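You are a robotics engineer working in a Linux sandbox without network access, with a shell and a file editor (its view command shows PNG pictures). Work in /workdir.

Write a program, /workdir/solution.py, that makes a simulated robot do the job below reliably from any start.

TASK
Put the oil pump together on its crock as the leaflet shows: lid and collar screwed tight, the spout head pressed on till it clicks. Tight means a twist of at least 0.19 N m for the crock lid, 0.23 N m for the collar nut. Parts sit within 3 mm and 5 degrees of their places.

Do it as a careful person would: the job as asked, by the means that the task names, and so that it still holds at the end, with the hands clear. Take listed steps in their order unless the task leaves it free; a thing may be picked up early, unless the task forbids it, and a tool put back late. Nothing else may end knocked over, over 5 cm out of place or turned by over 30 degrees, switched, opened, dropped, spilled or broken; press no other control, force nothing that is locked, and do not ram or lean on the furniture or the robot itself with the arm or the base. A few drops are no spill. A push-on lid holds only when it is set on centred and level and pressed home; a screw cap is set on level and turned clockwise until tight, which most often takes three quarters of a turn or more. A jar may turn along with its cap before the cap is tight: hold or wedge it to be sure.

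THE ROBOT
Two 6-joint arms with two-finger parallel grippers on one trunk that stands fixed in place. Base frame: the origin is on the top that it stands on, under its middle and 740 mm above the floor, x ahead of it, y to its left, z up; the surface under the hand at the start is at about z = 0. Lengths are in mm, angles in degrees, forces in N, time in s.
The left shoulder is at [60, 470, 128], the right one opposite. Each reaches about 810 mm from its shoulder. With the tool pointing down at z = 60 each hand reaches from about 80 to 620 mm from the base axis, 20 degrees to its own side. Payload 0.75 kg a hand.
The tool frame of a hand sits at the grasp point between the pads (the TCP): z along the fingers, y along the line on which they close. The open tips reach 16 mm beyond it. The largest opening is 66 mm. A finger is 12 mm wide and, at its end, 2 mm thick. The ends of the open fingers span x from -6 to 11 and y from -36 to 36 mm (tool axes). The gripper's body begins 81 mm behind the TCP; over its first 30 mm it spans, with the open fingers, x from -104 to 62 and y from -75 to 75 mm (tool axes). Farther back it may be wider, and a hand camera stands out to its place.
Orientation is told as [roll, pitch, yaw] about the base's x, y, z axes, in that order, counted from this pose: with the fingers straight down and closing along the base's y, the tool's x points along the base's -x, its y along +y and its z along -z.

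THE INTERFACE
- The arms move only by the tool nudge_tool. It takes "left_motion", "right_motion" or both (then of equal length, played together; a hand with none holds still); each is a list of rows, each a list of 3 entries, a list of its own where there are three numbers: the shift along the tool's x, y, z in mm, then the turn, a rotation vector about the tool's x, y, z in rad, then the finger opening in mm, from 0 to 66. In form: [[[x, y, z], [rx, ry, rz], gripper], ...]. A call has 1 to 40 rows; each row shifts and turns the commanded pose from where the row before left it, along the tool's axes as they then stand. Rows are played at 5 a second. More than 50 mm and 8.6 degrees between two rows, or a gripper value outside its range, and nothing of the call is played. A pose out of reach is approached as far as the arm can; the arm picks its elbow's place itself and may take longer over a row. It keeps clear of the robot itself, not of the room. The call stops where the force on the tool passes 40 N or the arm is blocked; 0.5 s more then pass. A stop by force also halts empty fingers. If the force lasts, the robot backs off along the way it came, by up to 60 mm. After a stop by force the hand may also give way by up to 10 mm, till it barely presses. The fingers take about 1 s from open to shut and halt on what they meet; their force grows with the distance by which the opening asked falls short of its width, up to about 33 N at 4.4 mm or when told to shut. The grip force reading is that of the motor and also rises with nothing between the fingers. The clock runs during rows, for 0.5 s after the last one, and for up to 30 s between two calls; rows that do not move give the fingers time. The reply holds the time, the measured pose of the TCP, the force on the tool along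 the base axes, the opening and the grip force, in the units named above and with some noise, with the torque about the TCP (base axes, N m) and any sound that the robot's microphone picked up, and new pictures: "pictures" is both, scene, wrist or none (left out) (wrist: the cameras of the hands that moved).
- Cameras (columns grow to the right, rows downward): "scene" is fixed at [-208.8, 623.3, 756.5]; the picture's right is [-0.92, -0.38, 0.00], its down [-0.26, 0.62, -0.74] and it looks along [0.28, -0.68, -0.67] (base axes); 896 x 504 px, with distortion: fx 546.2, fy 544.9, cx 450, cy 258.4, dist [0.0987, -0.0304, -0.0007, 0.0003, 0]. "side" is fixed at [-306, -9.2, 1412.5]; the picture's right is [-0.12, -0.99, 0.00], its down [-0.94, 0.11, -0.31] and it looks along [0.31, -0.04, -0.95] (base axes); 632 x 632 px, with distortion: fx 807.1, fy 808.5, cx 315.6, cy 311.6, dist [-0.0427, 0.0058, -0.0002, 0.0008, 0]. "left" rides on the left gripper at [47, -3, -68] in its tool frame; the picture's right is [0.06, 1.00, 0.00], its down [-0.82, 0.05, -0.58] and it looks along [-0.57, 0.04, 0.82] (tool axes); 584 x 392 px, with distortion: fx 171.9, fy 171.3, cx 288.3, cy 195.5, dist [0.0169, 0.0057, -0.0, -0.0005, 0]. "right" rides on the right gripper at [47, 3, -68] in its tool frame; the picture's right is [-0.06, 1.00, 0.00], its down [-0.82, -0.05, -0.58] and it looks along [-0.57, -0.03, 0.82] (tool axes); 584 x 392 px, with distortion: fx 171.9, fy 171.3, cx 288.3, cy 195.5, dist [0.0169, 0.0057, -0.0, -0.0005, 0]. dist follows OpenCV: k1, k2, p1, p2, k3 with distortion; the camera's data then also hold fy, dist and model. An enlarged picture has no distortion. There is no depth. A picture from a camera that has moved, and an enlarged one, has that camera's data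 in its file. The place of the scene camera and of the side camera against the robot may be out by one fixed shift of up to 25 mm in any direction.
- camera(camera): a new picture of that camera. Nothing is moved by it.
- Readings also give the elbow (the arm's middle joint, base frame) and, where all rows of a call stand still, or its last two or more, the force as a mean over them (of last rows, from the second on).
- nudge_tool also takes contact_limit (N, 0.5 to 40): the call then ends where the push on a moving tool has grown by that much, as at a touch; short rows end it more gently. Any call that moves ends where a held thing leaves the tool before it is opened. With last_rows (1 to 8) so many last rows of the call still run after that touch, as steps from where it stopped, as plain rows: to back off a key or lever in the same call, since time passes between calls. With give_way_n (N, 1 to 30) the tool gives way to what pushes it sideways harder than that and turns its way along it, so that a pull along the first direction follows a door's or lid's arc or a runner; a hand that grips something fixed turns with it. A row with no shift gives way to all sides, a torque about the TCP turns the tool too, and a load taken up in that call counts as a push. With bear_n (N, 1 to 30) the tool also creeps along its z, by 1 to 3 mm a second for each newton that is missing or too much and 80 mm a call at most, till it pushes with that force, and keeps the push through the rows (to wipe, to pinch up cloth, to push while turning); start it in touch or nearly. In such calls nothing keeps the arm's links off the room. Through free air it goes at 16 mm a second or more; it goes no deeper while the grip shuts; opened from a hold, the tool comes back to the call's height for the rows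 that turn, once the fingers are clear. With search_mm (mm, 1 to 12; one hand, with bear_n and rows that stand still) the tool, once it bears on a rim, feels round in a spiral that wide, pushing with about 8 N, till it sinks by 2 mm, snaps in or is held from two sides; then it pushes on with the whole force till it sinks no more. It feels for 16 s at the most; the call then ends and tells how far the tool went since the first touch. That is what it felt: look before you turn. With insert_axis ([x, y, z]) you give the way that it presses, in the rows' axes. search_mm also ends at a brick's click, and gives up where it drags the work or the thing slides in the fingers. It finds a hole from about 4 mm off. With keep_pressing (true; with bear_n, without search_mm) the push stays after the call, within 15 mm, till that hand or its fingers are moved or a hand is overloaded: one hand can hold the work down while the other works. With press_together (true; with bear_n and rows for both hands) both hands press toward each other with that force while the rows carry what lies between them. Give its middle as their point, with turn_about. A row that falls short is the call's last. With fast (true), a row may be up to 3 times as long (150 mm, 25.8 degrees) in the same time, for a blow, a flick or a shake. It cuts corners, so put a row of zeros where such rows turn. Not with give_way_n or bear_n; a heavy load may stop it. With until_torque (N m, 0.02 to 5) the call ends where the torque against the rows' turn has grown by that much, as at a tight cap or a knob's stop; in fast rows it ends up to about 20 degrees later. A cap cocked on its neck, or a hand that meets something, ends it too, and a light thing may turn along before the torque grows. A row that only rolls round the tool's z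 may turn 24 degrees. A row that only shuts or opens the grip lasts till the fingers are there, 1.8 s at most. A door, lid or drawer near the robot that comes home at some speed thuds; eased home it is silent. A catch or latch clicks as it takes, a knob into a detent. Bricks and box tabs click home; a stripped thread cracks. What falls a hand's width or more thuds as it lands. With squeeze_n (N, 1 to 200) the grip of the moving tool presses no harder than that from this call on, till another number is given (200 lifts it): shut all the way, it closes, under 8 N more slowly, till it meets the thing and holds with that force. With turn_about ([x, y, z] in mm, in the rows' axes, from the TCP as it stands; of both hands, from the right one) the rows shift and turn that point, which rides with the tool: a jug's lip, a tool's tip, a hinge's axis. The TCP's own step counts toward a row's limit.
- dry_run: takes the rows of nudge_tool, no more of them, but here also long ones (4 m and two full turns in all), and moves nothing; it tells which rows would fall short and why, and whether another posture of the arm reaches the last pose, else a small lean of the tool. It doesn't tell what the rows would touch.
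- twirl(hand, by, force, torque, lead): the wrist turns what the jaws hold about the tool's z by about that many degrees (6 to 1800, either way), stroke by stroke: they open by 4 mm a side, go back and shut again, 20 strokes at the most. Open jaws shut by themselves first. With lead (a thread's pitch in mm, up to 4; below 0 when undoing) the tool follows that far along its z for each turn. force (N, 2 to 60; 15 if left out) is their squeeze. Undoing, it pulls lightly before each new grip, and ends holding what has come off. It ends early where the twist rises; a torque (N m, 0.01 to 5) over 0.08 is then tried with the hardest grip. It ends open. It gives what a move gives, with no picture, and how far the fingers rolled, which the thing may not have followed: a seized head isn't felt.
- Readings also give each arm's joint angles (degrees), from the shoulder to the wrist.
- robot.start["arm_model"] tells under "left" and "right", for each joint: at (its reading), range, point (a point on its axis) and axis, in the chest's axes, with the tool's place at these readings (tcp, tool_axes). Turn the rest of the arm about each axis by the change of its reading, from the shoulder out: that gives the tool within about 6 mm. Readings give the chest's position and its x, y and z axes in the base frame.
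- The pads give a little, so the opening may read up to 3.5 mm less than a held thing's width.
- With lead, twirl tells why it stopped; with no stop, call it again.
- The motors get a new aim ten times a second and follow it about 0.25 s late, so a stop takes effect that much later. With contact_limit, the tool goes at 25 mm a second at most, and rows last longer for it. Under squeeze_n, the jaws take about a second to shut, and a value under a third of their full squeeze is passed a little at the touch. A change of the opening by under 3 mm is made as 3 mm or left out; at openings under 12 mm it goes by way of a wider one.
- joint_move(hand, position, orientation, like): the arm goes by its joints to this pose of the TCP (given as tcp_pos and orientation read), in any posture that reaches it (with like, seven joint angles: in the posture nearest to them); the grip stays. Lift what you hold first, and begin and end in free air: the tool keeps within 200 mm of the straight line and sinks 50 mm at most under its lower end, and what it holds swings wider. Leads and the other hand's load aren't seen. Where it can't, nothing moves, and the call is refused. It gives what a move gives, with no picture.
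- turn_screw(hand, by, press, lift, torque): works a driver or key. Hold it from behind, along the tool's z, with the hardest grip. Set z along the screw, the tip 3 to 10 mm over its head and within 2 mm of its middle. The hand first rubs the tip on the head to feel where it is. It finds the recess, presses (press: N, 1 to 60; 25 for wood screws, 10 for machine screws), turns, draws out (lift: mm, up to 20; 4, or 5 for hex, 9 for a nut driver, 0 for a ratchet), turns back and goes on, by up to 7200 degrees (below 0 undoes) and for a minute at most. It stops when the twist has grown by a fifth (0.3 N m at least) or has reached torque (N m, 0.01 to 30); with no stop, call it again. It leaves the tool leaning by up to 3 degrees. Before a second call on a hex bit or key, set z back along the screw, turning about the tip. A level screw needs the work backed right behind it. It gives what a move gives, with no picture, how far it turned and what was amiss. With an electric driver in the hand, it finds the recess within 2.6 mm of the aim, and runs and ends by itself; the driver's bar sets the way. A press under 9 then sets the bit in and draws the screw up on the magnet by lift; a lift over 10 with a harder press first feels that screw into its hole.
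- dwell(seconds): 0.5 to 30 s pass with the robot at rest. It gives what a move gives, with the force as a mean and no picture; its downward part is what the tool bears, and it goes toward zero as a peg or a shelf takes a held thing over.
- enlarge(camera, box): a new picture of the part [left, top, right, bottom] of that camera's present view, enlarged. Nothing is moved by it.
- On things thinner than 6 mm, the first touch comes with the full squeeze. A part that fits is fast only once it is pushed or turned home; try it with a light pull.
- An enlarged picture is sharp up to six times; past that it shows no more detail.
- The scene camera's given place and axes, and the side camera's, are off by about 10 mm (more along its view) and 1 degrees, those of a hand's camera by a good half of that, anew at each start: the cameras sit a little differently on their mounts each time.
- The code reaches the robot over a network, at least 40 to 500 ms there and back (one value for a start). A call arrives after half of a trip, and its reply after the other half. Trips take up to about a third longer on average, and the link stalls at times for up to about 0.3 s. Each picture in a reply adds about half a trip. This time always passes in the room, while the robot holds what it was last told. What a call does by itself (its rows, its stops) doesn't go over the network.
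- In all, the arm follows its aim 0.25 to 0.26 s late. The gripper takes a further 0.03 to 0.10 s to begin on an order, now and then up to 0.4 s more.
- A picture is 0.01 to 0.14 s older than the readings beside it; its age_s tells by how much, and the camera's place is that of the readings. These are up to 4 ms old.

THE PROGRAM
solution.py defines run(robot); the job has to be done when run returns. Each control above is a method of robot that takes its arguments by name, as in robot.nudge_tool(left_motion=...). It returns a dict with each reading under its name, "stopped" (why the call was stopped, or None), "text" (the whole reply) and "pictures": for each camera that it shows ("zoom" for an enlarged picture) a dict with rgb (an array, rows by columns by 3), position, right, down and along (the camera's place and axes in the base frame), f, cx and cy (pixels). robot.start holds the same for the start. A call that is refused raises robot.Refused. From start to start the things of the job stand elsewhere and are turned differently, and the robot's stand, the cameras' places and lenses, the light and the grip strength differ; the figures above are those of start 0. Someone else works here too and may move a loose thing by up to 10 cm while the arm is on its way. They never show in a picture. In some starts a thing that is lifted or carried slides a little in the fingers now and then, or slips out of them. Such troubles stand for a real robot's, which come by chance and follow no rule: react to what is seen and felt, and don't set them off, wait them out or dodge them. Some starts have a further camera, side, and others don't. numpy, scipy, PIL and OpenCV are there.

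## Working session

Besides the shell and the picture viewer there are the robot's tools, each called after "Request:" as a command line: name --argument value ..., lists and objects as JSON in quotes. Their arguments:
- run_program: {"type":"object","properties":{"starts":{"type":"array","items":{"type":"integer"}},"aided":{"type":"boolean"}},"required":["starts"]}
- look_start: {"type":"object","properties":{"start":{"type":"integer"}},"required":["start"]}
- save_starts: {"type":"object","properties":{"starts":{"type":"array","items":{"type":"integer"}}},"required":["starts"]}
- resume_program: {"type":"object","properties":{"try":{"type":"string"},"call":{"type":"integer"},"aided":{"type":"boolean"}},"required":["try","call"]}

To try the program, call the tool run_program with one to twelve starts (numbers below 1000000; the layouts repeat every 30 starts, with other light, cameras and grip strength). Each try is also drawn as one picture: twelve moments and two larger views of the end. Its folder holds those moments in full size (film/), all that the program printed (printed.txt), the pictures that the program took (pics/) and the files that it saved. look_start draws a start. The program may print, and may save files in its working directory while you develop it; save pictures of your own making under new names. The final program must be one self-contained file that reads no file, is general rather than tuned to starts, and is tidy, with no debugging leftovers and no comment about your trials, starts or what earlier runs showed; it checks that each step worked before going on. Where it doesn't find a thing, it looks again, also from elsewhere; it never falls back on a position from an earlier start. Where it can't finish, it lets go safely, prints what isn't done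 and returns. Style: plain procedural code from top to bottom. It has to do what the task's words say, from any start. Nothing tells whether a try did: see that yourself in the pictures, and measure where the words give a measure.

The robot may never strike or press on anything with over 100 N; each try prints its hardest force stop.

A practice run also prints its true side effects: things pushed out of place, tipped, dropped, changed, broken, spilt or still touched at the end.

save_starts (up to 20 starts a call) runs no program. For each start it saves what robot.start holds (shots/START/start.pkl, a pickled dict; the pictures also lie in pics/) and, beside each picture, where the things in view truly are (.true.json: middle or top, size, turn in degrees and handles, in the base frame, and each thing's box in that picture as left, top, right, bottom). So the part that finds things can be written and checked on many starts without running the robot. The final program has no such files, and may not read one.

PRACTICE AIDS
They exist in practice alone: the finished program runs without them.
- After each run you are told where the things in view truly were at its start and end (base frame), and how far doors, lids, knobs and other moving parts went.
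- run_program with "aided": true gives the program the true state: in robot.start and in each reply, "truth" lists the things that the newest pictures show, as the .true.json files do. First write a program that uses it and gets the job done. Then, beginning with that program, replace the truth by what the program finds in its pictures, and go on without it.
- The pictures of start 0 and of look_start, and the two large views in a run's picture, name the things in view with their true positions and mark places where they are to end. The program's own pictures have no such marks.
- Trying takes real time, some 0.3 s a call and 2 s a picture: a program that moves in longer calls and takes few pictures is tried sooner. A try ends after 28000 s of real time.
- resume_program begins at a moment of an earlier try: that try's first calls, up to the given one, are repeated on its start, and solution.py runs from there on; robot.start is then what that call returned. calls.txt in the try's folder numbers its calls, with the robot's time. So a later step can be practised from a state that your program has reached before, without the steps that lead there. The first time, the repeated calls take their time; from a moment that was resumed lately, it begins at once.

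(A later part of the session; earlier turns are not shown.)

Request:
run_program --starts '[74,75,76,77,78,79,90,92,96,98,104,109]' --aided true

```text
start 74: the program ran to its end; ended at 1132 s after 618 calls; force stops 0; side effects: none; picture: runs/037_start74/film.png
truly, at the start (base frame, mm): pump barrel middle [273.0, -375.0, 60.0], turned 162.0 degrees; valve ball middle [78.0, -164.0, 17.0], turned -100.0 degrees; pump spring middle [324.0, -202.0, 12.0], turned -95.0 degrees; piston rod middle [117.0, -290.0, 56.0], turned -90.0 degrees; crock lid middle [178.0, 126.0, 31.0], turned 6.0 degrees; collar nut middle [41.0, 167.0, 19.0], turned -179.0 degrees; spout head middle [57.0, 284.0, 25.0], turned 106.0 degrees; stoneware crock middle [187.0, -20.0, 54.0], turned -90.0 degrees; oil pump leaflet middle [445.0, -79.0, 133.0], turned -85.0 degrees; green drying board middle [167.0, -250.0, 15.0], turned -90.0 degrees; blue drying board middle [145.0, 203.0, 4.0], turned -97.0 degrees
truly, at the end (base frame, mm): pump barrel middle [188.0, -22.0, 88.0], turned 109.0 degrees; valve ball middle [188.0, -22.0, 40.0], turned -4.0 degrees; pump spring middle [187.0, -22.0, 78.0], turned 170.0 degrees; piston rod middle [188.0, -22.0, 152.0], turned -158.0 degrees; crock lid middle [188.0, -22.0, 117.0], turned 73.0 degrees; collar nut middle [188.0, -22.0, 142.0], turned 126.0 degrees; spout head middle [158.0, -21.0, 201.0], turned -92.0 degrees; green drying board middle [166.0, -250.0, 15.0], turned -90.0 degrees; blue drying board middle [145.0, 203.0, 4.0], turned -97.0 degrees; stoneware crock middle [188.0, -22.0, 54.0], turned -92.0 degrees; oil pump leaflet middle [445.0, -79.0, 133.0], turned -85.0 degrees; napkin middle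 [362.0, -571.0, 16.0], its own corners [[402.0, -603.0, 1.0], [350.0, -662.0, 16.0], [258.0, -541.0, 1.0], [460.0, -445.0, 1.0]], 34% lying open
The pump is put together.

start 75: the program ran to its end; ended at 974 s after 631 calls; force stops 1, the hardest at 40 N; side effects: none; picture: runs/037_start75/film.png
truly, at the start (base frame, mm): pump barrel middle [270.0, -368.0, 60.0], turned -165.0 degrees; valve ball middle [74.0, -178.0, 17.0], turned -29.0 degrees; pump spring middle [232.0, -205.0, 34.0], turned -90.0 degrees; piston rod middle [117.0, -290.0, 56.0], turned -90.0 degrees; crock lid middle [213.0, 167.0, 31.0], turned 19.0 degrees; collar nut middle [32.0, 178.0, 17.0], turned -153.0 degrees; spout head middle [2.0, 305.0, 15.0], turned -131.0 degrees; oil pump leaflet middle [439.0, -17.0, 133.0], turned -95.0 degrees; stoneware crock middle [187.0, -20.0, 54.0], turned -90.0 degrees; green drying board middle [167.0, -250.0, 15.0], turned -90.0 degrees; blue drying board middle [169.0, 221.0, 4.0], turned -86.0 degrees
truly, at the end (base frame, mm): pump barrel middle [201.0, -25.0, 88.0], turned -52.0 degrees; valve ball middle [201.0, -25.0, 40.0], turned -56.0 degrees; pump spring middle [201.0, -25.0, 78.0], turned -82.0 degrees; piston rod middle [202.0, -25.0, 152.0], turned -66.0 degrees; crock lid middle [202.0, -25.0, 117.0], turned -86.0 degrees; collar nut middle [202.0, -25.0, 142.0], turned -40.0 degrees; spout head middle [172.0, -25.0, 202.0], turned -90.0 degrees; green drying board middle [165.0, -252.0, 15.0], turned -90.0 degrees; blue drying board middle [169.0, 221.0, 4.0], turned -86.0 degrees; stoneware crock middle [202.0, -25.0, 54.0], turned -107.0 degrees; napkin middle [362.0, -571.0, 16.0],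 its own corners [[403.0, -603.0, 1.0], [351.0, -662.0, 16.0], [258.0, -541.0, 1.0], [460.0, -445.0, 1.0]], 34% lying open; oil pump leaflet middle [439.0, -17.0, 133.0], turned -95.0 degrees
Mishap: the left hand does not come to rest where it should.
Mishap: the spout sits badly in the fingers.
The pump is put together.

start 76: the program ran to its end; ended at 973 s after 583 calls; force stops 0; side effects: none; picture: runs/037_start76/film.png
truly, at the start (base frame, mm): pump barrel middle [29.0, -265.0, 60.0], turned -122.0 degrees; valve ball middle [83.0, -194.0, 17.0], turned -30.0 degrees; pump spring middle [232.0, -205.0, 34.0], turned -90.0 degrees; piston rod middle [117.0, -290.0, 56.0], turned -90.0 degrees; crock lid middle [224.0, 181.0, 31.0], turned -147.0 degrees; collar nut middle [28.0, 219.0, 17.0], turned -100.0 degrees; spout head middle [245.0, 348.0, 18.0], turned 144.0 degrees; oil pump leaflet middle [430.0, 46.0, 133.0], turned -86.0 degrees; stoneware crock middle [187.0, -20.0, 54.0], turned -90.0 degrees; green drying board middle [167.0, -250.0, 15.0], turned -90.0 degrees; blue drying board middle [167.0, 220.0, 4.0], turned -90.0 degrees
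truly, at the end (base frame, mm): pump barrel middle [193.0, -22.0, 88.0], turned -71.0 degrees; valve ball middle [193.0, -22.0, 40.0], turned -53.0 degrees; pump spring middle [194.0, -22.0, 78.0], turned -100.0 degrees; piston rod middle [193.0, -22.0, 152.0], turned -51.0 degrees; crock lid middle [193.0, -22.0, 117.0], turned -102.0 degrees; collar nut middle [193.0, -22.0, 142.0], turned -109.0 degrees; spout head middle [163.0, -22.0, 201.0], turned -91.0 degrees; green drying board middle [166.0, -252.0, 15.0], turned -90.0 degrees; blue drying board middle [167.0, 220.0, 4.0], turned -90.0 degrees; stoneware crock middle [193.0, -22.0, 54.0], turned -96.0 degrees; napkin middle [362.0, -571.0, 16.0], its own corners [[402.0, -603.0, 1.0], [350.0, -662.0, 16.0], [258.0, -541.0, 1.0], [460.0, -445.0, 1.0]], 34% lying open; oil pump leaflet middle [430.0, 46.0, 133.0], turned -86.0 degrees
The pump is put together.

start 77: the program ran to its end; ended at 554 s after 304 calls; force stops 0; side effects: none; picture: runs/037_start77/film.png
truly, at the start (base frame, mm): pump barrel middle [260.0, -430.0, 18.0], turned -1.0 degrees; valve ball middle [60.0, -173.0, 17.0], turned 156.0 degrees; pump spring middle [309.0, -131.0, 11.0], turned 151.0 degrees; piston rod middle [117.0, -290.0, 56.0], turned -90.0 degrees; crock lid middle [254.0, 156.0, 31.0], turned -171.0 degrees; collar nut middle [138.0, 148.0, 19.0], turned 59.0 degrees; spout head middle [224.0, 298.0, 25.0], turned -161.0 degrees; oil pump leaflet middle [434.0, -17.0, 133.0], turned -91.0 degrees; stoneware crock middle [187.0, -20.0, 54.0], turned -90.0 degrees; green drying board middle [167.0, -250.0, 15.0], turned -90.0 degrees; blue drying board middle [167.0, 220.0,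 4.0], turned -90.0 degrees
truly, at the end (base frame, mm): pump barrel middle [188.0, -21.0, 88.0], turned 56.0 degrees; valve ball middle [188.0, -21.0, 40.0], turned 159.0 degrees; pump spring middle [326.0, -52.0, 12.0], turned 0.0 degrees; piston rod middle [117.0, -290.0, 56.0], turned -90.0 degrees; crock lid middle [187.0, -21.0, 117.0], turned 111.0 degrees; collar nut middle [138.0, 148.0, 19.0], turned 59.0 degrees; spout head middle [224.0, 298.0, 25.0], turned -161.0 degrees; green drying board middle [167.0, -250.0, 15.0], turned -90.0 degrees; blue drying board middle [167.0, 220.0, 4.0], turned -90.0 degrees; stoneware crock middle [187.0, -21.0, 54.0], turned -91.0 degrees; napkin middle [362.0, -571.0, 16.0], its own corners [[402.0, -603.0, 1.0], [350.0, -662.0, 16.0], [256.0, -541.0, 1.0], [460.0, -445.0, 1.0]], 34% lying open; oil pump leaflet middle [434.0, -17.0, 133.0], turned -91.0 degrees
Mishap: the fingers did not close on the spring.
Mishap: there is no room to grasp the spring.
Mishap: there is no room to grasp the spring.
Mishap: there is no room to grasp the spring.
Mishap: there is no room to grasp the spring.
Mishap: there is no room to grasp the spring.
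Not done: spring, rod, collar, spout.

start 78: the program ran to its end; ended at 930 s after 616 calls; force stops 0; side effects: none; picture: runs/037_start78/film.png
truly, at the start (base frame, mm): pump barrel middle [83.0, -306.0, 68.0], turned -156.0 degrees; valve ball middle [46.0, -153.0, 9.0], turned -114.0 degrees; pump spring middle [183.0, -203.0, 34.0], turned 114.0 degrees; piston rod middle [134.0, -297.0, 56.0], turned -87.0 degrees; crock lid middle [227.0, 220.0, 31.0], turned -90.0 degrees; collar nut middle [39.0, 167.0, 19.0], turned -107.0 degrees; spout head middle [231.0, 314.0, 25.0], turned -85.0 degrees; oil pump leaflet middle [441.0, -30.0, 133.0], turned -90.0 degrees; stoneware crock middle [187.0, -20.0, 54.0], turned -90.0 degrees; green drying board middle [181.0, -254.0, 15.0], turned -87.0 degrees; blue drying board middle [167.0, 220.0, 4.0], turned -90.0 degrees
truly, at the end (base frame, mm): pump barrel middle [192.0, -23.0, 88.0], turned 94.0 degrees; valve ball middle [192.0, -23.0, 40.0], turned -146.0 degrees; pump spring middle [193.0, -23.0, 78.0], turned 106.0 degrees; piston rod middle [192.0, -23.0, 152.0], turned -139.0 degrees; crock lid middle [191.0, -23.0, 117.0], turned -175.0 degrees; collar nut middle [191.0, -23.0, 142.0], turned 164.0 degrees; spout head middle [162.0, -23.0, 202.0], turned -91.0 degrees; green drying board middle [181.0, -255.0, 15.0], turned -86.0 degrees; blue drying board middle [167.0, 220.0, 4.0], turned -90.0 degrees; stoneware crock middle [191.0, -23.0, 54.0], turned -95.0 degrees; napkin middle [362.0, -571.0, 16.0], its own corners [[402.0, -603.0, 1.0], [350.0, -662.0, 16.0], [258.0, -541.0, 1.0], [460.0, -445.0, 1.0]], 34% lying open; oil pump leaflet middle [441.0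, -30.0, 133.0], turned -90.0 degrees
The pump is put together.

start 79: the program ran to its end; ended at 917 s after 605 calls; force stops 0; side effects: none; picture: runs/037_start79/film.png
truly, at the start (base frame, mm): pump barrel middle [232.0, -375.0, 60.0], turned 166.0 degrees; valve ball middle [93.0, -175.0, 17.0], turned -179.0 degrees; pump spring middle [276.0, -163.0, 34.0], turned -64.0 degrees; piston rod middle [117.0, -290.0, 56.0], turned -90.0 degrees; crock lid middle [223.0, 222.0, 31.0], turned -96.0 degrees; collar nut middle [89.0, 148.0, 19.0], turned 175.0 degrees; spout head middle [216.0, 316.0, 25.0], turned -103.0 degrees; oil pump leaflet middle [437.0, -110.0, 133.0], turned -86.0 degrees; stoneware crock middle [187.0, -20.0, 54.0], turned -90.0 degrees; blue drying board middle [164.0, 228.0, 4.0], turned -96.0 degrees; green drying board middle [167.0, -250.0, 15.0], turned -90.0 degrees
truly, at the end (base frame, mm): pump barrel middle [193.0, -23.0, 88.0], turned -54.0 degrees; valve ball middle [193.0, -23.0, 40.0], turned 177.0 degrees; pump spring middle [193.0, -23.0, 78.0], turned -54.0 degrees; piston rod middle [193.0, -23.0, 152.0], turned -158.0 degrees; crock lid middle [193.0, -22.0, 117.0], turned 176.0 degrees; collar nut middle [193.0, -22.0, 142.0], turned 97.0 degrees; spout head middle [163.0, -21.0, 202.0], turned -92.0 degrees; green drying board middle [167.0, -250.0, 15.0], turned -90.0 degrees; blue drying board middle [164.0, 228.0, 4.0], turned -96.0 degrees; oil pump leaflet middle [437.0, -110.0, 133.0], turned -86.0 degrees; stoneware crock middle [193.0, -22.0, 54.0], turned -96.0 degrees; napkin middle [362.0, -571.0, 16.0], its own corners [[402.0, -603.0, 1.0], [350.0, -662.0, 16.0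], [258.0, -541.0, 1.0], [460.0, -445.0, 1.0]], 34% lying open
The pump is put together.

start 90: the program ran to its end; ended at 999 s after 603 calls; force stops 0; side effects: none; picture: runs/037_start90/film.png
truly, at the start (base frame, mm): pump barrel middle [71.0, -350.0, 60.0], turned -38.0 degrees; valve ball middle [156.0, -165.0, 17.0], turned 26.0 degrees; pump spring middle [267.0, -188.0, 34.0], turned -82.0 degrees; piston rod middle [119.0, -278.0, 56.0], turned -95.0 degrees; crock lid middle [252.0, 157.0, 31.0], turned 111.0 degrees; collar nut middle [23.0, 155.0, 16.0], turned 78.0 degrees; spout head middle [50.0, 314.0, 25.0], turned -177.0 degrees; oil pump leaflet middle [434.0, -51.0, 133.0], turned -92.0 degrees; napkin middle [362.0, -571.0, 16.0], its own corners [[402.0, -603.0, 1.0], [350.0, -662.0, 16.0], [258.0, -541.0, 1.0], [460.0, -445.0, 1.0]], 34% lying open; stoneware crock middle [187.0, -20.0, 54.0], turned -90.0 degrees; blue drying board middle [167.0, 220.0, 4.0], turned -90.0 degrees; green drying board middle [171.0, -241.0, 15.0], turned -93.0 degrees
truly, at the end (base frame, mm): pump barrel middle [191.0, -22.0, 88.0], turned -140.0 degrees; valve ball middle [191.0, -22.0, 40.0], turned 146.0 degrees; pump spring middle [191.0, -22.0, 78.0], turned -69.0 degrees; piston rod middle [191.0, -23.0, 152.0], turned -52.0 degrees; crock lid middle [191.0, -23.0, 117.0], turned 20.0 degrees; collar nut middle [191.0, -23.0, 142.0], turned 77.0 degrees; spout head middle [161.0, -22.0, 202.0], turned -91.0 degrees; green drying board middle [170.0, -239.0, 15.0], turned -93.0 degrees; blue drying board middle [167.0, 220.0, 4.0], turned -90.0 degrees; stoneware crock middle [191.0, -23.0, 54.0], turned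 -96.0 degrees; napkin middle [362.0, -571.0, 16.0], its own corners [[402.0, -603.0, 1.0], [350.0, -662.0, 16.0], [258.0, -541.0, 1.0], [460.0, -445.0, 1.0]], 34% lying open; oil pump leaflet middle [434.0, -51.0, 133.0], turned -92.0 degrees
Mishap: the left hand did not get where it was sent (None).
The pump is put together.

start 92: the program ran to its end; ended at 765 s after 512 calls; force stops 0; side effects: none; picture: runs/037_start92/film.png
truly, at the start (base frame, mm): pump barrel middle [65.0, -248.0, 68.0], turned 0.0 degrees; valve ball middle [181.0, -193.0, 17.0], turned 105.0 degrees; pump spring middle [232.0, -205.0, 34.0], turned -90.0 degrees; piston rod middle [117.0, -290.0, 56.0], turned -90.0 degrees; crock lid middle [223.0, 122.0, 31.0], turned -26.0 degrees; collar nut middle [23.0, 164.0, 16.0], turned -150.0 degrees; spout head middle [249.0, 287.0, 25.0], turned 139.0 degrees; oil pump leaflet middle [436.0, -15.0, 133.0], turned -88.0 degrees; green drying board middle [167.0, -250.0, 15.0], turned -90.0 degrees; stoneware crock middle [187.0, -20.0, 54.0], turned -90.0 degrees; blue drying board middle [167.0, 220.0, 4.0], turned -90.0 degrees
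truly, at the end (base frame, mm): pump barrel middle [188.0, -20.0, 88.0], turned 87.0 degrees; valve ball middle [188.0, -20.0, 40.0], turned 114.0 degrees; pump spring middle [188.0, -20.0, 78.0], turned -83.0 degrees; piston rod middle [188.0, -20.0, 152.0], turned -11.0 degrees; crock lid middle [189.0, -21.0, 117.0], turned -123.0 degrees; collar nut middle [26.0, 93.0, 11.0], turned 144.0 degrees; spout head middle [249.0, 287.0, 25.0], turned 139.0 degrees; green drying board middle [166.0, -250.0, 15.0], turned -90.0 degrees; blue drying board middle [167.0, 220.0, 4.0], turned -90.0 degrees; napkin middle [362.0, -571.0, 16.0], its own corners [[402.0, -603.0, 1.0], [350.0, -662.0, 16.0], [258.0, -541.0, 1.0], [460.0, -445.0, 1.0]], 34% lying open; stoneware crock middle [189.0, -21.0, 54.0], turned -92.0 degrees; oil pump leaflet middle [436.0, -15.0, 133.0], turned -88.0 degrees
Mishap: the collar slipped out of the fingers.
Mishap: the collar is no longer where it was.
Mishap: the collar is no longer where it was.
Mishap: something is in the way of the fingers at the collar.
Mishap: the collar slipped out of the fingers.
Mishap: there is no room to grasp the collar.
Not done: collar, spout.

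start 96: the program ran to its end; ended at 977 s after 614 calls; force stops 0; side effects: none; picture: runs/037_start96/film.png
truly, at the start (base frame, mm): pump barrel middle [-23.0, -339.0, 15.0], turned -84.0 degrees; valve ball middle [136.0, -155.0, 9.0], turned -104.0 degrees; pump spring middle [63.0, -150.0, 11.0], turned 7.0 degrees; piston rod middle [115.0, -307.0, 56.0], turned -84.0 degrees; crock lid middle [175.0, 123.0, 30.0], turned 108.0 degrees; collar nut middle [82.0, 238.0, 19.0], turned -81.0 degrees; spout head middle [228.0, 364.0, 17.0], turned 72.0 degrees; oil pump leaflet middle [436.0, -57.0, 133.0], turned -89.0 degrees; stoneware crock middle [187.0, -20.0, 54.0], turned -90.0 degrees; green drying board middle [160.0, -262.0, 15.0], turned -84.0 degrees; blue drying board middle [125.0, 227.0, 4.0], turned -86.0 degrees
truly, at the end (base frame, mm): pump barrel middle [189.0, -21.0, 88.0], turned -136.0 degrees; valve ball middle [189.0, -21.0, 40.0], turned 39.0 degrees; pump spring middle [188.0, -21.0, 78.0], turned -102.0 degrees; piston rod middle [188.0, -21.0, 152.0], turned -37.0 degrees; crock lid middle [188.0, -22.0, 117.0], turned 50.0 degrees; collar nut middle [188.0, -22.0, 142.0], turned 177.0 degrees; spout head middle [159.0, -21.0, 202.0], turned -91.0 degrees; green drying board middle [160.0, -262.0, 15.0], turned -84.0 degrees; blue drying board middle [125.0, 227.0, 4.0], turned -86.0 degrees; stoneware crock middle [188.0, -22.0, 54.0], turned -92.0 degrees; oil pump leaflet middle [436.0, -57.0, 133.0], turned -89.0 degrees; napkin middle [362.0, -571.0, 16.0], its own corners [[402.0, -603.0, 1.0], [350.0, -662.0, 16.0], [258.0, -541.0, 1.0], [460.0, -445.0, 1.0]], 34% lying open
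Mishap: the fingers did not close on the collar.
The pump is put together.

start 98: the program ran to its end; ended at 837 s after 578 calls; force stops 0; side effects: none; picture: runs/037_start98/film.png
truly, at the start (base frame, mm): pump barrel middle [41.0, -262.0, 68.0], turned -77.0 degrees; valve ball middle [295.0, -167.0, 9.0], turned 56.0 degrees; pump spring middle [63.0, -170.0, 34.0], turned 14.0 degrees; piston rod middle [102.0, -279.0, 56.0], turned -76.0 degrees; crock lid middle [71.0, 154.0, 31.0], turned 17.0 degrees; collar nut middle [218.0, 97.0, 11.0], turned 64.0 degrees; spout head middle [108.0, 321.0, 25.0], turned -126.0 degrees; oil pump leaflet middle [423.0, -46.0, 133.0], turned -90.0 degrees; stoneware crock middle [187.0, -20.0, 54.0], turned -90.0 degrees; green drying board middle [141.0, -228.0, 15.0], turned -76.0 degrees; blue drying board middle [121.0, 217.0, 4.0], turned -81.0 degrees
truly, at the end (base frame, mm): pump barrel middle [190.0, -24.0, 88.0], turned -11.0 degrees; valve ball middle [190.0, -24.0, 40.0], turned -39.0 degrees; pump spring middle [190.0, -24.0, 78.0], turned 0.0 degrees; piston rod middle [190.0, -24.0, 152.0], turned -20.0 degrees; crock lid middle [190.0, -23.0, 117.0], turned -39.0 degrees; collar nut middle [190.0, -23.0, 142.0], turned -141.0 degrees; spout head middle [161.0, -23.0, 202.0], turned -91.0 degrees; green drying board middle [141.0, -229.0, 15.0], turned -76.0 degrees; blue drying board middle [121.0, 217.0, 4.0], turned -81.0 degrees; napkin middle [362.0, -571.0, 16.0], its own corners [[402.0, -603.0, 1.0], [350.0, -662.0, 16.0], [258.0, -541.0, 1.0], [460.0, -445.0, 1.0]], 34% lying open; stoneware crock middle [190.0, -23.0, 54.0], turned -94.0 degrees; oil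 pump leaflet middle [423.0, -46.0, 133.0], turned -90.0 degrees
The pump is put together.

start 104: the program ran to its end; ended at 897 s after 611 calls; force stops 0; side effects: none; picture: runs/037_start104/film.png
truly, at the start (base frame, mm): pump barrel middle [273.0, -375.0, 60.0], turned 162.0 degrees; valve ball middle [78.0, -164.0, 17.0], turned -100.0 degrees; pump spring middle [325.0, -202.0, 12.0], turned -95.0 degrees; piston rod middle [117.0, -290.0, 56.0], turned -90.0 degrees; crock lid middle [178.0, 126.0, 31.0], turned 7.0 degrees; collar nut middle [41.0, 167.0, 19.0], turned -179.0 degrees; spout head middle [57.0, 284.0, 25.0], turned 106.0 degrees; oil pump leaflet middle [445.0, -79.0, 133.0], turned -85.0 degrees; stoneware crock middle [187.0, -20.0, 54.0], turned -90.0 degrees; green drying board middle [167.0, -250.0, 15.0], turned -90.0 degrees; blue drying board middle [145.0, 203.0, 4.0], turned -97.0 degrees
truly, at the end (base frame, mm): pump barrel middle [189.0, -22.0, 88.0], turned 109.0 degrees; valve ball middle [189.0, -22.0, 40.0], turned -106.0 degrees; pump spring middle [189.0, -22.0, 78.0], turned 169.0 degrees; piston rod middle [189.0, -22.0, 152.0], turned -153.0 degrees; crock lid middle [188.0, -22.0, 117.0], turned 63.0 degrees; collar nut middle [188.0, -22.0, 142.0], turned 108.0 degrees; spout head middle [159.0, -22.0, 202.0], turned -91.0 degrees; green drying board middle [166.0, -249.0, 15.0], turned -90.0 degrees; blue drying board middle [145.0, 203.0, 4.0], turned -97.0 degrees; oil pump leaflet middle [445.0, -79.0, 133.0], turned -85.0 degrees; stoneware crock middle [188.0, -22.0, 54.0], turned -92.0 degrees; napkin middle [362.0, -571.0, 16.0], its own corners [[403.0, -603.0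, 1.0], [351.0, -662.0, 16.0], [258.0, -541.0, 1.0], [460.0, -445.0, 1.0]], 34% lying open
The spout caught on its way in; aiming again.
The pump is put together.

start 109: the program ran to its end; ended at 870 s after 599 calls; force stops 0; side effects: none; picture: runs/037_start109/film.png
truly, at the start (base frame, mm): pump barrel middle [232.0, -375.0, 60.0], turned 166.0 degrees; valve ball middle [93.0, -175.0, 17.0], turned -179.0 degrees; pump spring middle [276.0, -163.0, 34.0], turned -64.0 degrees; piston rod middle [117.0, -290.0, 56.0], turned -90.0 degrees; crock lid middle [223.0, 222.0, 31.0], turned -96.0 degrees; collar nut middle [89.0, 148.0, 19.0], turned 175.0 degrees; spout head middle [216.0, 316.0, 25.0], turned -103.0 degrees; oil pump leaflet middle [437.0, -110.0, 133.0], turned -86.0 degrees; stoneware crock middle [187.0, -20.0, 54.0], turned -90.0 degrees; blue drying board middle [164.0, 228.0, 4.0], turned -96.0 degrees; green drying board middle [167.0, -250.0, 15.0], turned -90.0 degrees
truly, at the end (base frame, mm): pump barrel middle [193.0, -23.0, 88.0], turned 102.0 degrees; valve ball middle [193.0, -23.0, 40.0], turned 104.0 degrees; pump spring middle [193.0, -23.0, 78.0], turned -45.0 degrees; piston rod middle [193.0, -23.0, 152.0], turned -155.0 degrees; crock lid middle [193.0, -22.0, 117.0], turned 171.0 degrees; collar nut middle [193.0, -22.0, 142.0], turned 92.0 degrees; spout head middle [163.0, -22.0, 202.0], turned -91.0 degrees; green drying board middle [166.0, -252.0, 15.0], turned -90.0 degrees; blue drying board middle [164.0, 228.0, 4.0], turned -96.0 degrees; oil pump leaflet middle [437.0, -110.0, 133.0], turned -86.0 degrees; stoneware crock middle [193.0, -22.0, 54.0], turned -97.0 degrees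; napkin middle [362.0, -571.0, 16.0], its own corners [[402.0, -603.0, 1.0], [350.0, -662.0, 16.0], [258.0, -541.0, 1.0], [460.0, -445.0, 1.0]], 34% lying open
The pump is put together.
```

```bash
cd /workdir; awk '/===== spring/{f=1} f' runs/037_start77/trace.txt | cut -c1-190 | head -90
```

```text
[261] ===== spring
[263]   coil 1.00 [ 309.3 -135.3   11.5] tilt 90 yaw 58
[263]   fit spring [-0.  -0.  -0.   0.7  0.1 -0. ] 0.71 at [ 308.5 -136.9   -0. ]
[263]   (fit) spring [ 0.  -0.  -0.  -0.   0.2 -0. ] 0.43
[263]   score spring 1 0.61 [ 308.4 -136.7   -0. ] tilt 0 sunk 1.0
[263]   (fit) spring [ 0.  -0.  -0.   0.6  0.3 -0. ] 0.44
[263]   score spring 1 0.62 [ 308.4 -136.7   -0. ] tilt 0 sunk 1.0
[264] plan spring right price 19.5 straight depth 11 lean 72 tilt 18 44 47 [ 52.3  10.3 121.4   5.7  28.9 -10.3] 3.8s
[266]   coil 0.90 [ 309.2 -134.1   11.5] tilt 90 yaw 59
[266]   fit spring [ 0.   0.  -0.  -0.  -4.1 -0.1] 0.72 at [ 302.6 -147.5   -0.1]
[266]   (fit) spring [ 0.   0.  -0.   0.1  0.4 -0.3] 0.46
[266]   score spring 1 0.62 [ 302.8 -147.1   -0.3] tilt 0 sunk 0.7
[266]   (fit) spring [ 0.  -0.  -0.  -0.2 -3.6 -0.3] 0.48
[266]   score spring 1 0.64 [ 302.5 -147.    -0.3] tilt 0 sunk 0.7
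[268]   settle 2 [ -5.1   0.5 -25. ] -> [-0.2 -0.3  0.  -0.2  0.4 -1.3]
[274]   glide True 61->30 now 29.9 lag [ 1.1 -0.1 -0.9  2.2 -1.2 -0.2] lat 2.1 Fz [2, 2, 2, 3, 2, 4]
[277]   glide True 30->23 now 23.2 lag [ 0.3 -0.4  0.6] lat 1.9 Fz [4, 1, 0]
[277]   settle 0 [ 0.9 -0.2 -0.6] -> [-0.2  0.1  0.2  0.9 -0.2 -0.6]
[278]   grip 0 -> 1.0 0.0
[278]   EXC Mishap('the fingers did not close on the spring')
[278]   truth spring [326.0, -52.0, 12.0] yaw 0.0 tilt 90 [-2.0, 26.0] {}
[278]   truth crock [187.0, -21.0, 54.0] yaw -91.0 tilt 0 [0.0, 108.0] {}
[279]   grip 17.0 -> 16.8 0.1
[280]   lift_off 35 from 22.7 by 25.4
[280] KEPT w_spring_280
[280] ===== spring
[282]   coil 0.17 [ 367.  -162.1   11.5] tilt 90 yaw 86
[282]   fit spring [ 0.   0.   0.  -2.4 -5.8 -0. ] 0.54 at [ 359.9 -168.3   -0. ]
[282]   (fit) spring [ 0.   0.  -0.  -0.1 -0.2 -0. ] 0.37
[282]   score spring 1 0.49 [ 359.8 -168.5   -0. ] tilt 0 sunk 1.0
[282]   (fit) spring [ 0.   0.  -0.  -2.5 -6.  -0. ] 0.36
[282]   score spring 1 0.48 [ 359.8 -168.5   -0. ] tilt 0 sunk 1.0
[283]   coil 0.28 [ 405.9 -220.7   11.5] tilt 90 yaw -49
[283]   fit spring [ 0.   0.   0.   0.4  0.1 -0. ] 0.55 at [ 360.2 -168.4   -0. ]
[283]   (fit) spring [ 0.  -0.  -0.   0.4 -0.3  0.1] 0.38
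[283]   score spring 1 0.51 [ 360.6 -168.7    0.1] tilt 0 sunk 1.1
[283]   (fit) spring [ 0.   0.   0.   0.7  0.2 -0.1] 0.36
[283]   score spring 1 0.48 [ 360.5 -168.3   -0.1] tilt 0 sunk 0.9
[289]   score spring 3 0.59 [ 135.5 -283.2    8. ] tilt 0 sunk 5.4
[289]   score spring 3 0.42 [ 233.4 -209.8    8. ] tilt 0 sunk 9.0
[289]   score spring 3 0.66 [327.3 -83.5  11.5] tilt 90 sunk 0.0
[289]   score spring 3 0.38 [ 272.9 -218.3   19.5] tilt 90 sunk 0.0
[291]   coil 0.95 [328.3 -56.4  11.5] tilt 90 yaw 90
[291]   fit spring [-0.  -0.   0.  -1.4  0.2 -0. ] 0.77 at [325.4 -58.1  -0. ]
[291]   (fit) spring [ 0.  -0.  -0.   0.  -0.1  0. ] 0.50
[291]   score spring 1 0.50 [325.5 -58.1   0. ] tilt 0 sunk 1.0
[291]   (fit) spring [-0.  -0.  -0.  -1.3  0.1  0. ] 0.50
[291]   score spring 1 0.50 [325.5 -58.1   0. ] tilt 0 sunk 1.0
[291] plan spring right NONE
[292] plan spring left NONE
[292]   EXC Mishap('there is no room to grasp the spring')
[292]   truth spring [326.0, -52.0, 12.0] yaw 0.0 tilt 90 [-2.0, 26.0] {}
[292]   truth crock [187.0, -21.0, 54.0] yaw -91.0 tilt 0 [0.0, 108.0] {}
[292] KEPT w_spring_292
[292] ===== spring
[294]   coil 0.96 [328.4 -56.2  11.5] tilt 90 yaw 89
[294]   fit spring [-0.  -0.  -0.  -1.4  0.4 -0. ] 0.78 at [325.5 -57.8  -0. ]
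[294]   (fit) spring [-0.  -0.  -0.  -0.3 -0.1 -0. ] 0.50
[294]   score spring 1 0.51 [325.2 -57.9  -0. ] tilt 0 sunk 1.0
[294]   (fit) spring [-0.  -0.   0.  -1.1  0.5 -0. ] 0.51
[294]   score spring 1 0.53 [325.8 -57.7  -0. ] tilt 0 sunk 1.0
[294] plan spring right NONE
[295] plan spring left NONE
[295]   EXC Mishap('there is no room to grasp the spring')
[295]   truth spring [326.0, -52.0, 12.0] yaw 0.0 tilt 90 [-2.0, 26.0] {}
[295]   truth crock [187.0, -21.0, 54.0] yaw -91.0 tilt 0 [0.0, 108.0] {}
[295] KEPT w_spring_295
[295] ===== spring
[297]   coil 0.95 [328.2 -56.4  11.5] tilt 90 yaw 90
[297]   fit spring [ 0.  -0.  -0.  -1.5  0.6 -0. ] 0.78 at [325.4 -57.7  -0. ]
[297]   (fit) spring [ 0.  -0.   0.   0.2 -0.1 -0. ] 0.52
[297]   score spring 1 0.51 [325.6 -57.8  -0. ] tilt 0 sunk 1.0
[297]   (fit) spring [ 0.  -0.   0.  -1.3  0.5  0. ] 0.52
[297]   score spring 1 0.51 [325.6 -57.9   0. ] tilt 0 sunk 1.0
[297] plan spring right NONE
[298] plan spring left NONE
[298]   EXC Mishap('there is no room to grasp the spring')
[298]   truth spring [326.0, -52.0, 12.0] yaw 0.0 tilt 90 [-2.0, 26.0] {}
[298]   truth crock [187.0, -21.0, 54.0] yaw -91.0 tilt 0 [0.0, 108.0] {}
[298] KEPT w_spring_298
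[298] ===== spring
[300]   coil 0.96 [328.3 -56.3  11.5] tilt 90 yaw 89
[300]   fit spring [-0.  -0.  -0.  -1.1  0.4 -0. ] 0.78 at [325.7 -57.8  -0. ]
[300]   (fit) spring [ 0.  -0.   0.  -0.1 -0.  -0.1] 0.51
[300]   score spring 1 0.50 [325.6 -57.9  -0.1] tilt 0 sunk 0.9
[300]   (fit) spring [ 0.  -0.  -0.  -1.3  0.4 -0. ] 0.51
[300]   score spring 1 0.50 [325.5 -57.8  -0. ] tilt 0 sunk 1.0
[300] plan spring right NONE
[301] plan spring left NONE
[301]   EXC Mishap('there is no room to grasp the spring')
```

```bash
cd /workdir; awk '/===== collar/{f=1} f' runs/037_start92/trace.txt | grep -v "(fit)" | cut -c1-190 | head -150
```

```text
[384] ===== collar
[387]   fit crock+lid+barrel+rod [ -0.   -0.   -0.    2.7 -11.3   1.3] 0.70 at [191.4 -24.5 105.4]
[389]   fit collar [ 0. -0.  0.  0.  0.  0.] 0.92 at [ 28.3 160.2   6.9]
[389]   score collar 1 0.98 [ 28.5 160.8   9.1] tilt 12 sunk 3.3
[389]   score collar 1 0.98 [ 28.5 160.8   9.1] tilt 12 sunk 3.2
[389]   score collar 1 0.73 [ 23.9 160.8  31.2] tilt 168 sunk 3.6
[389]   score collar 1 0.70 [ 27.2 164.3  41. ] tilt 164 sunk 4.6
[390] plan collar left price 8.6 straight depth 8 lean 0 tilt 12 13 66.0 [104.1   6.1 125.  -15.5  54.6 -35.8] 1.7s
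[392]   fit collar [-0.  -0.  -0.  -0.8  0.5 -0.1] 0.93 at [ 27.7 161.4   9. ]
[392]   score collar 1 0.97 [ 27.8 161.    8.3] tilt 13 sunk 2.4
[392]   score collar 1 0.87 [ 26.  160.2   5.6] tilt 8 sunk 0.6
[392]   score collar 1 0.68 [ 23.1 161.3  30. ] tilt 168 sunk 2.4
[392]   score collar 1 0.60 [ 25.3 162.4  29.3] tilt 165 sunk 5.1
[394]   settle 2 [ -3.4   3.4 -20.9] -> [ 0.3 -0.2  0.1  0.8 -1.2 -1.3]
[400]   glide True 68->36 now 37.0 lag [-0.4 -0.2  0.4 -0.9  0.7  0.4] lat 1.7 Fz [5, 4, 4, 4, 5, 5]
[403]   glide True 36->29 now 28.7 lag [-0.5 -0.   0.1] lat 1.1 Fz [3, 3, 3]
[403]   settle 0 [ 0.3 -0.1 -0.1] -> [-0.2 -0.1  0.1  0.3 -0.1 -0.1]
[404]   grip 0 -> 49.9 32.7
[408]   glide True 28->52 now 53.3 lag [ 2.3  1.8 -0.  -1.4] lat 1.7 Fz [-8, -8, -8, -5]
[409]    !! stopped in row 5 (left hand): the held thing left the tool; the commanded pose is now the measured one stopped in row 5 (left hand): the held thing left the tool; the commanded p
[409]   EXC Mishap('the collar slipped out of the fingers')
[409]   truth collar [38.0, 95.0, 15.0] yaw 121.0 tilt 170 [-2.0, 32.0] {}
[409]   truth crock [189.0, -21.0, 54.0] yaw -92.0 tilt 0 [0.0, 108.0] {}
[410]   grip 16.0 -> 16.0 0.1
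[411]   lift_off 35 from 147.8 by 28.6
[411] KEPT w_collar_411
[411] ===== collar
[417]   score collar 3 0.60 [41.9 90.9  1.7] tilt 18 sunk 6.0
[417]   score collar 3 0.41 [24.8 89.   9.1] tilt 1 sunk 6.1
[417]   score collar 3 0.41 [17.  33.3 32.4] tilt 111 sunk 0.8
[417]   score collar 3 0.59 [32.8 80.6 15.2] tilt 83 sunk 9.8
[419]   fit collar [-0.  -0.   0.   1.2 -2.4 -0. ] 0.85 at [43.  88.4  1.6]
[419]   score collar 1 0.71 [43.1 88.9 -2.5] tilt 15 sunk 9.0
[419]   score collar 1 0.71 [43.  89.1 -3.1] tilt 14 sunk 9.3
[419]   score collar 1 0.69 [40.8 94.4 19.7] tilt 164 sunk 8.7
[419]   score collar 1 0.79 [40.8 94.6 38.5] tilt 178 sunk 7.1
[420] plan collar left price 14.1 straight depth 11 lean 0 tilt 15 14 66.0 [  96.5    8.5  124.2  -13.1   35.7 -143.1] 1.0s
[422]   fit collar [-0.  -0.   0.   0.5 -0.9  0. ] 0.81 at [43.5 87.9 -2.5]
[422]   score collar 1 0.65 [45.  88.7 -2.3] tilt 16 sunk 9.3
[422]   score collar 1 0.64 [45.7 89.1 -0.8] tilt 19 sunk 9.0
[422]   score collar 1 0.69 [41.4 94.7 20.7] tilt 163 sunk 8.0
[422]   score collar 1 0.71 [40.9 94.7 18.9] tilt 178 sunk 4.2
[422]   EXC Mishap('the collar is no longer where it was')
[422]   truth collar [38.0, 95.0, 15.0] yaw 121.0 tilt 170 [-2.0, 33.0] {}
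[422]   truth crock [189.0, -21.0, 54.0] yaw -92.0 tilt 0 [0.0, 108.0] {}
[423]   grip 66 -> 65.5 0.0
[424]   lift_off 35 from 75.6 by 22.7
[424] KEPT w_collar_424
[424] ===== collar
[430]   score collar 3 0.60 [38.  90.8  1.9] tilt 18 sunk 5.9
[430]   score collar 3 0.44 [22.9 84.5 -2.7] tilt 2 sunk 3.4
[430]   score collar 3 0.32 [ 40.1 145.   12.2] tilt 87 sunk 19.8
[430]   score collar 3 0.53 [17.2 28.8 31.8] tilt 111 sunk 0.3
[432]   fit collar [ 0.   0.  -0.   0.2 -1.6 -0. ] 0.85 at [38.3 89.2  1.8]
[432]   score collar 1 0.70 [37.9 89.3 -1.6] tilt 17 sunk 8.9
[432]   score collar 1 0.70 [37.9 89.3 -1.6] tilt 17 sunk 8.9
[432]   score collar 1 0.64 [40.7 94.  22.5] tilt 162 sunk 6.8
[432]   score collar 1 0.77 [41.2 94.7 37.6] tilt 175 sunk 5.0
[433]   fit collar [ 0.   0.  -0.  -0.1  0.1 -0. ] 0.86 at [41.1 94.8 37.6]
[433]   score collar 1 0.78 [41.1 94.7 37.6] tilt 175 sunk 4.9
[433]   score collar 1 0.79 [40.8 94.9 38.6] tilt 177 sunk 7.2
[433]   score collar 1 0.71 [39.4 92.8 13.8] tilt 6 sunk 3.2
[433]   score collar 1 0.73 [38.7 89.2 13.8] tilt 16 sunk 3.7
[434] plan collar left price 69.3 lying depth 8 lean 132 tilt 52 13 66.0 [  67.6   22.5  117.3   56.3   68.1 -139.8] 3.7s
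[438] plan collar right NONE
[440]   fit collar [ 0.   0.  -0.   1.2 -3.2  0. ] 0.63 at [42.3 91.6 37.7]
[440]   score collar 1 0.34 [43.4 91.8 37.9] tilt 175 sunk 5.3
[440]   score collar 1 0.34 [50.3 95.2 41.8] tilt 175 sunk 9.0
[440]   fit collar [-0.   0.  -0.   4.3 -1.2 -0. ] 0.69 at [44.2 91.9 15.2]
[440]   score collar 1 0.48 [43.5 91.5 14.8] tilt 6 sunk 4.2
[440]   score collar 1 0.45 [49.3 93.2 16.6] tilt 6 sunk 5.9
[440]   EXC Mishap('the collar is no longer where it was')
[440]   truth collar [38.0, 95.0, 15.0] yaw 121.0 tilt 170 [-2.0, 33.0] {}
[440]   truth crock [189.0, -21.0, 54.0] yaw -92.0 tilt 0 [0.0, 108.0] {}
[441]   grip 66 -> 65.5 0.0
[442]   lift_off 35 from 65.1 by 24.7
[442] KEPT w_collar_442
[442] ===== collar
[448]   score collar 3 0.59 [38.6 92.2  3.1] tilt 12 sunk 1.9
[448]   score collar 3 0.43 [22.2 83.4 -1.4] tilt 9 sunk 5.1
[448]   score collar 3 0.60 [17.5 30.1 35.5] tilt 112 sunk 3.8
[448]   score collar 3 0.58 [39.3 79.6 14.5] tilt 77 sunk 10.0
[450]   fit collar [ 0.   0.  -0.   1.  -1.8 -0. ] 0.85 at [39.6 90.4  3.1]
[450]   score collar 1 0.73 [38.9 91.2  3.3] tilt 11 sunk 1.3
[450]   score collar 1 0.72 [41.2 92.8 -5.2] tilt 3 sunk 6.5
[450]   score collar 1 0.67 [41.1 94.5 25.7] tilt 174 sunk 0.1
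[450]   score collar 1 0.79 [40.8 94.8 38.4] tilt 178 sunk 7.0
[451] plan collar left price 9.7 straight depth 8 lean 0 tilt 11 13 66.0 [ 89.3  10.4 119.8   8.5  43.  123.2] 1.8s
[453]   fit collar [ 0.   0.  -0.   0.3 -0.3 -0.2] 0.71 at [39.3 90.9  3.2]
[453]   score collar 1 0.68 [40.9 90.7 -2.3] tilt 8 sunk 5.8
[453]   score collar 1 0.65 [42.1 88.6 -1.6] tilt 13 sunk 7.3
[453]   fit collar [ 0.   0.  -0.   2.4 -0.5  0.1] 0.74 at [43.7 94.1 25.5]
[453]   score collar 1 0.66 [43.9 93.5 28.2] tilt 168 sunk 1.0
[453]   score collar 1 0.61 [43.3 93.4 22.7] tilt 177 sunk 2.6
[456]   settle 3 [  1.   -1.5 -21.1] -> [-0.3  0.2 -0.3 -1.   0.1 -0.7]
[462]   glide True 58->26 now 26.4 lag [-0.5  0.9 -0.3  0.4 -1.2  0.1] lat 1.9 Fz [3, 5, 4, 4, 3, 4]
[466]   glide False 26->18 now 20.3 lag [0.7 0.3 1.8] lat 1.4 Fz [5, 4, 13, 3]
[466]   EXC Mishap('something is in the way of the fingers at the collar')
[466]   truth collar [38.0, 95.0, 15.0] yaw 121.0 tilt 170 [-2.0, 33.0] {}
[466]   truth crock [189.0, -21.0, 54.0] yaw -92.0 tilt 0 [0.0, 108.0] {}
[467]   grip 66 -> 65.5 0.0
[468]   lift_off 35 from 20.3 by 28.5
[468] KEPT w_collar_468
[468] ===== collar
[470]   fit crock+lid+barrel+rod [-0.  -0.  -0.   0.2  0.1 -0.1] 0.72 at [191.3 -24.1 105.3]
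[472]   fit collar [ 0.  -0.  -0.  -0.7  0.7 -0. ] 0.87 at [40.2 91.4 -2.3]
[472]   score collar 1 0.66 [41.  91.4 -6. ] tilt 7 sunk 8.9
[472]   score collar 1 0.71 [42.2 91.9 -5.3] tilt 6 sunk 7.9
[472]   score collar 1 0.68 [41.1 94.2 19.5] tilt 172 sunk 6.2
[472]   score collar 1 0.78 [41.  94.1 36.6] tilt 179 sunk 5.9
[473] plan collar left price 21.0 straight depth 11 lean 0 tilt 6 14 66.0 [ 94.3  12.7 116.7  -5.2  46.9  18.2] 1.0s
[475]   fit collar [-0.  -0.  -0.  -0.3 -1.2  0.1] 0.79 at [42.  90.7 -5.2]
[475]   score collar 1 0.64 [41.8 90.  -3.3] tilt 9 sunk 7.2
[475]   score collar 1 0.73 [43.7 90.2 -1.4] tilt 15 sunk 7.8
[475]   score collar 1 0.56 [39.4 90.4 20.7] tilt 172 sunk 4.9
[475]   score collar 1 0.73 [40.  94.4 29.7] tilt 175 sunk 1.0
[481]   settle 6 [-14.4   2.7 -19.1] -> [ 0.9  1.5 -0.  -1.8  0.8 -3.3]
[487]   glide True 62->31 now 31.0 lag [ 5.1  1.5  1.  -0.3 -0.6  0.4] lat 1.2 Fz [5, 4, 4, 4, 5, 5]
[490]   glide True 31->23 now 22.9 lag [-1.1 -0.6  0.2] lat 1.4 Fz [3, 2, 2]
[491]   settle 1 [ 1.4  0.3 -0.2] -> [-0.2 -0.4 -0.2 -1.  -0.3 -0.1]
[492]   grip 0 -> 49.5 32.5
[496]   glide True 23->47 now 48.4 lag [ 3.   0.9  0.3 -1. ] lat 1.3 Fz [-6, -8, -8, -8]
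[497]    !! stopped in row 4 (left hand): the held thing left the tool; the commanded pose is now the measured one stopped in row 4 (left hand): the held thing left the tool; the commanded p
[497]   EXC Mishap('the collar slipped out of the fingers')
[497]   truth collar [26.0, 93.0, 11.0] yaw 144.0 tilt 180 [0.0, 23.0] {}
[497]   truth crock [189.0, -21.0, 54.0] yaw -92.0 tilt 0 [0.0, 108.0] {}
[498]   grip 16.0 -> 16.0 0.1
[499]   lift_off 35 from 136.4 by 27.5
[499] KEPT w_collar_499
[499] ===== collar
[505]   score collar 3 0.58 [25.5 86.8 -5.9] tilt 17 sunk 13.3
[505]   score collar 3 0.43 [ 25.4 107.6   1.4] tilt 7 sunk 4.6
[505]   score collar 3 0.51 [20.6 30.2 34.7] tilt 109 sunk 3.5
[505]   score collar 3 0.63 [44.5 85.7 15.9] tilt 90 sunk 9.3
[507]   fit collar [-0.  -0.  -0.   0.7 -1.6  0. ] 0.59 at [45.2 84.  15.9]
[507]   score collar 1 0.57 [45.1 83.4 15.7] tilt 89 sunk 9.5
[507]   score collar 1 0.49 [43.6 82.5 15.2] tilt 89 sunk 10.0
[507]   score collar 1 0.42 [20.7 91.2 16. ] tilt 98 sunk 12.0
[507]   score collar 1 0.44 [22.1 92.6 16.1] tilt 91 sunk 9.4
[509]   fit collar [-0.  -0.  -0.  -3.3 -0.7 -0. ] 0.60 at [17.2 29.5 34.7]
[509]   score collar 1 0.51 [16.6 28.8 31.3] tilt 110 sunk 0.1
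[509]   score collar 1 0.52 [17.6 29.  35.3] tilt 113 sunk 3.3
[509]   score collar 1 0.48 [22.7 49.2 27.3] tilt 69 sunk 3.9
[509]   score collar 1 0.46 [21.7 51.8 36.4] tilt 63 sunk 14.0
[511]   fit collar [ 0.   0.  -0.   0.6 -0.9 -0. ] 0.82 at [26.1 85.8 -6. ]
[511]   score collar 1 0.68 [25.5 87.3 -8.7] tilt 13 sunk 14.5
[511]   score collar 1 0.67 [ 26.   87.5 -13.5] tilt 11 sunk 18.4
[511]   score collar 1 0.67 [29.  90.6  9.5] tilt 170 sunk 16.9
[511]   score collar 1 0.70 [29.1 90.6  9.7] tilt 170 sunk 16.8
[511] plan collar left NONE
```

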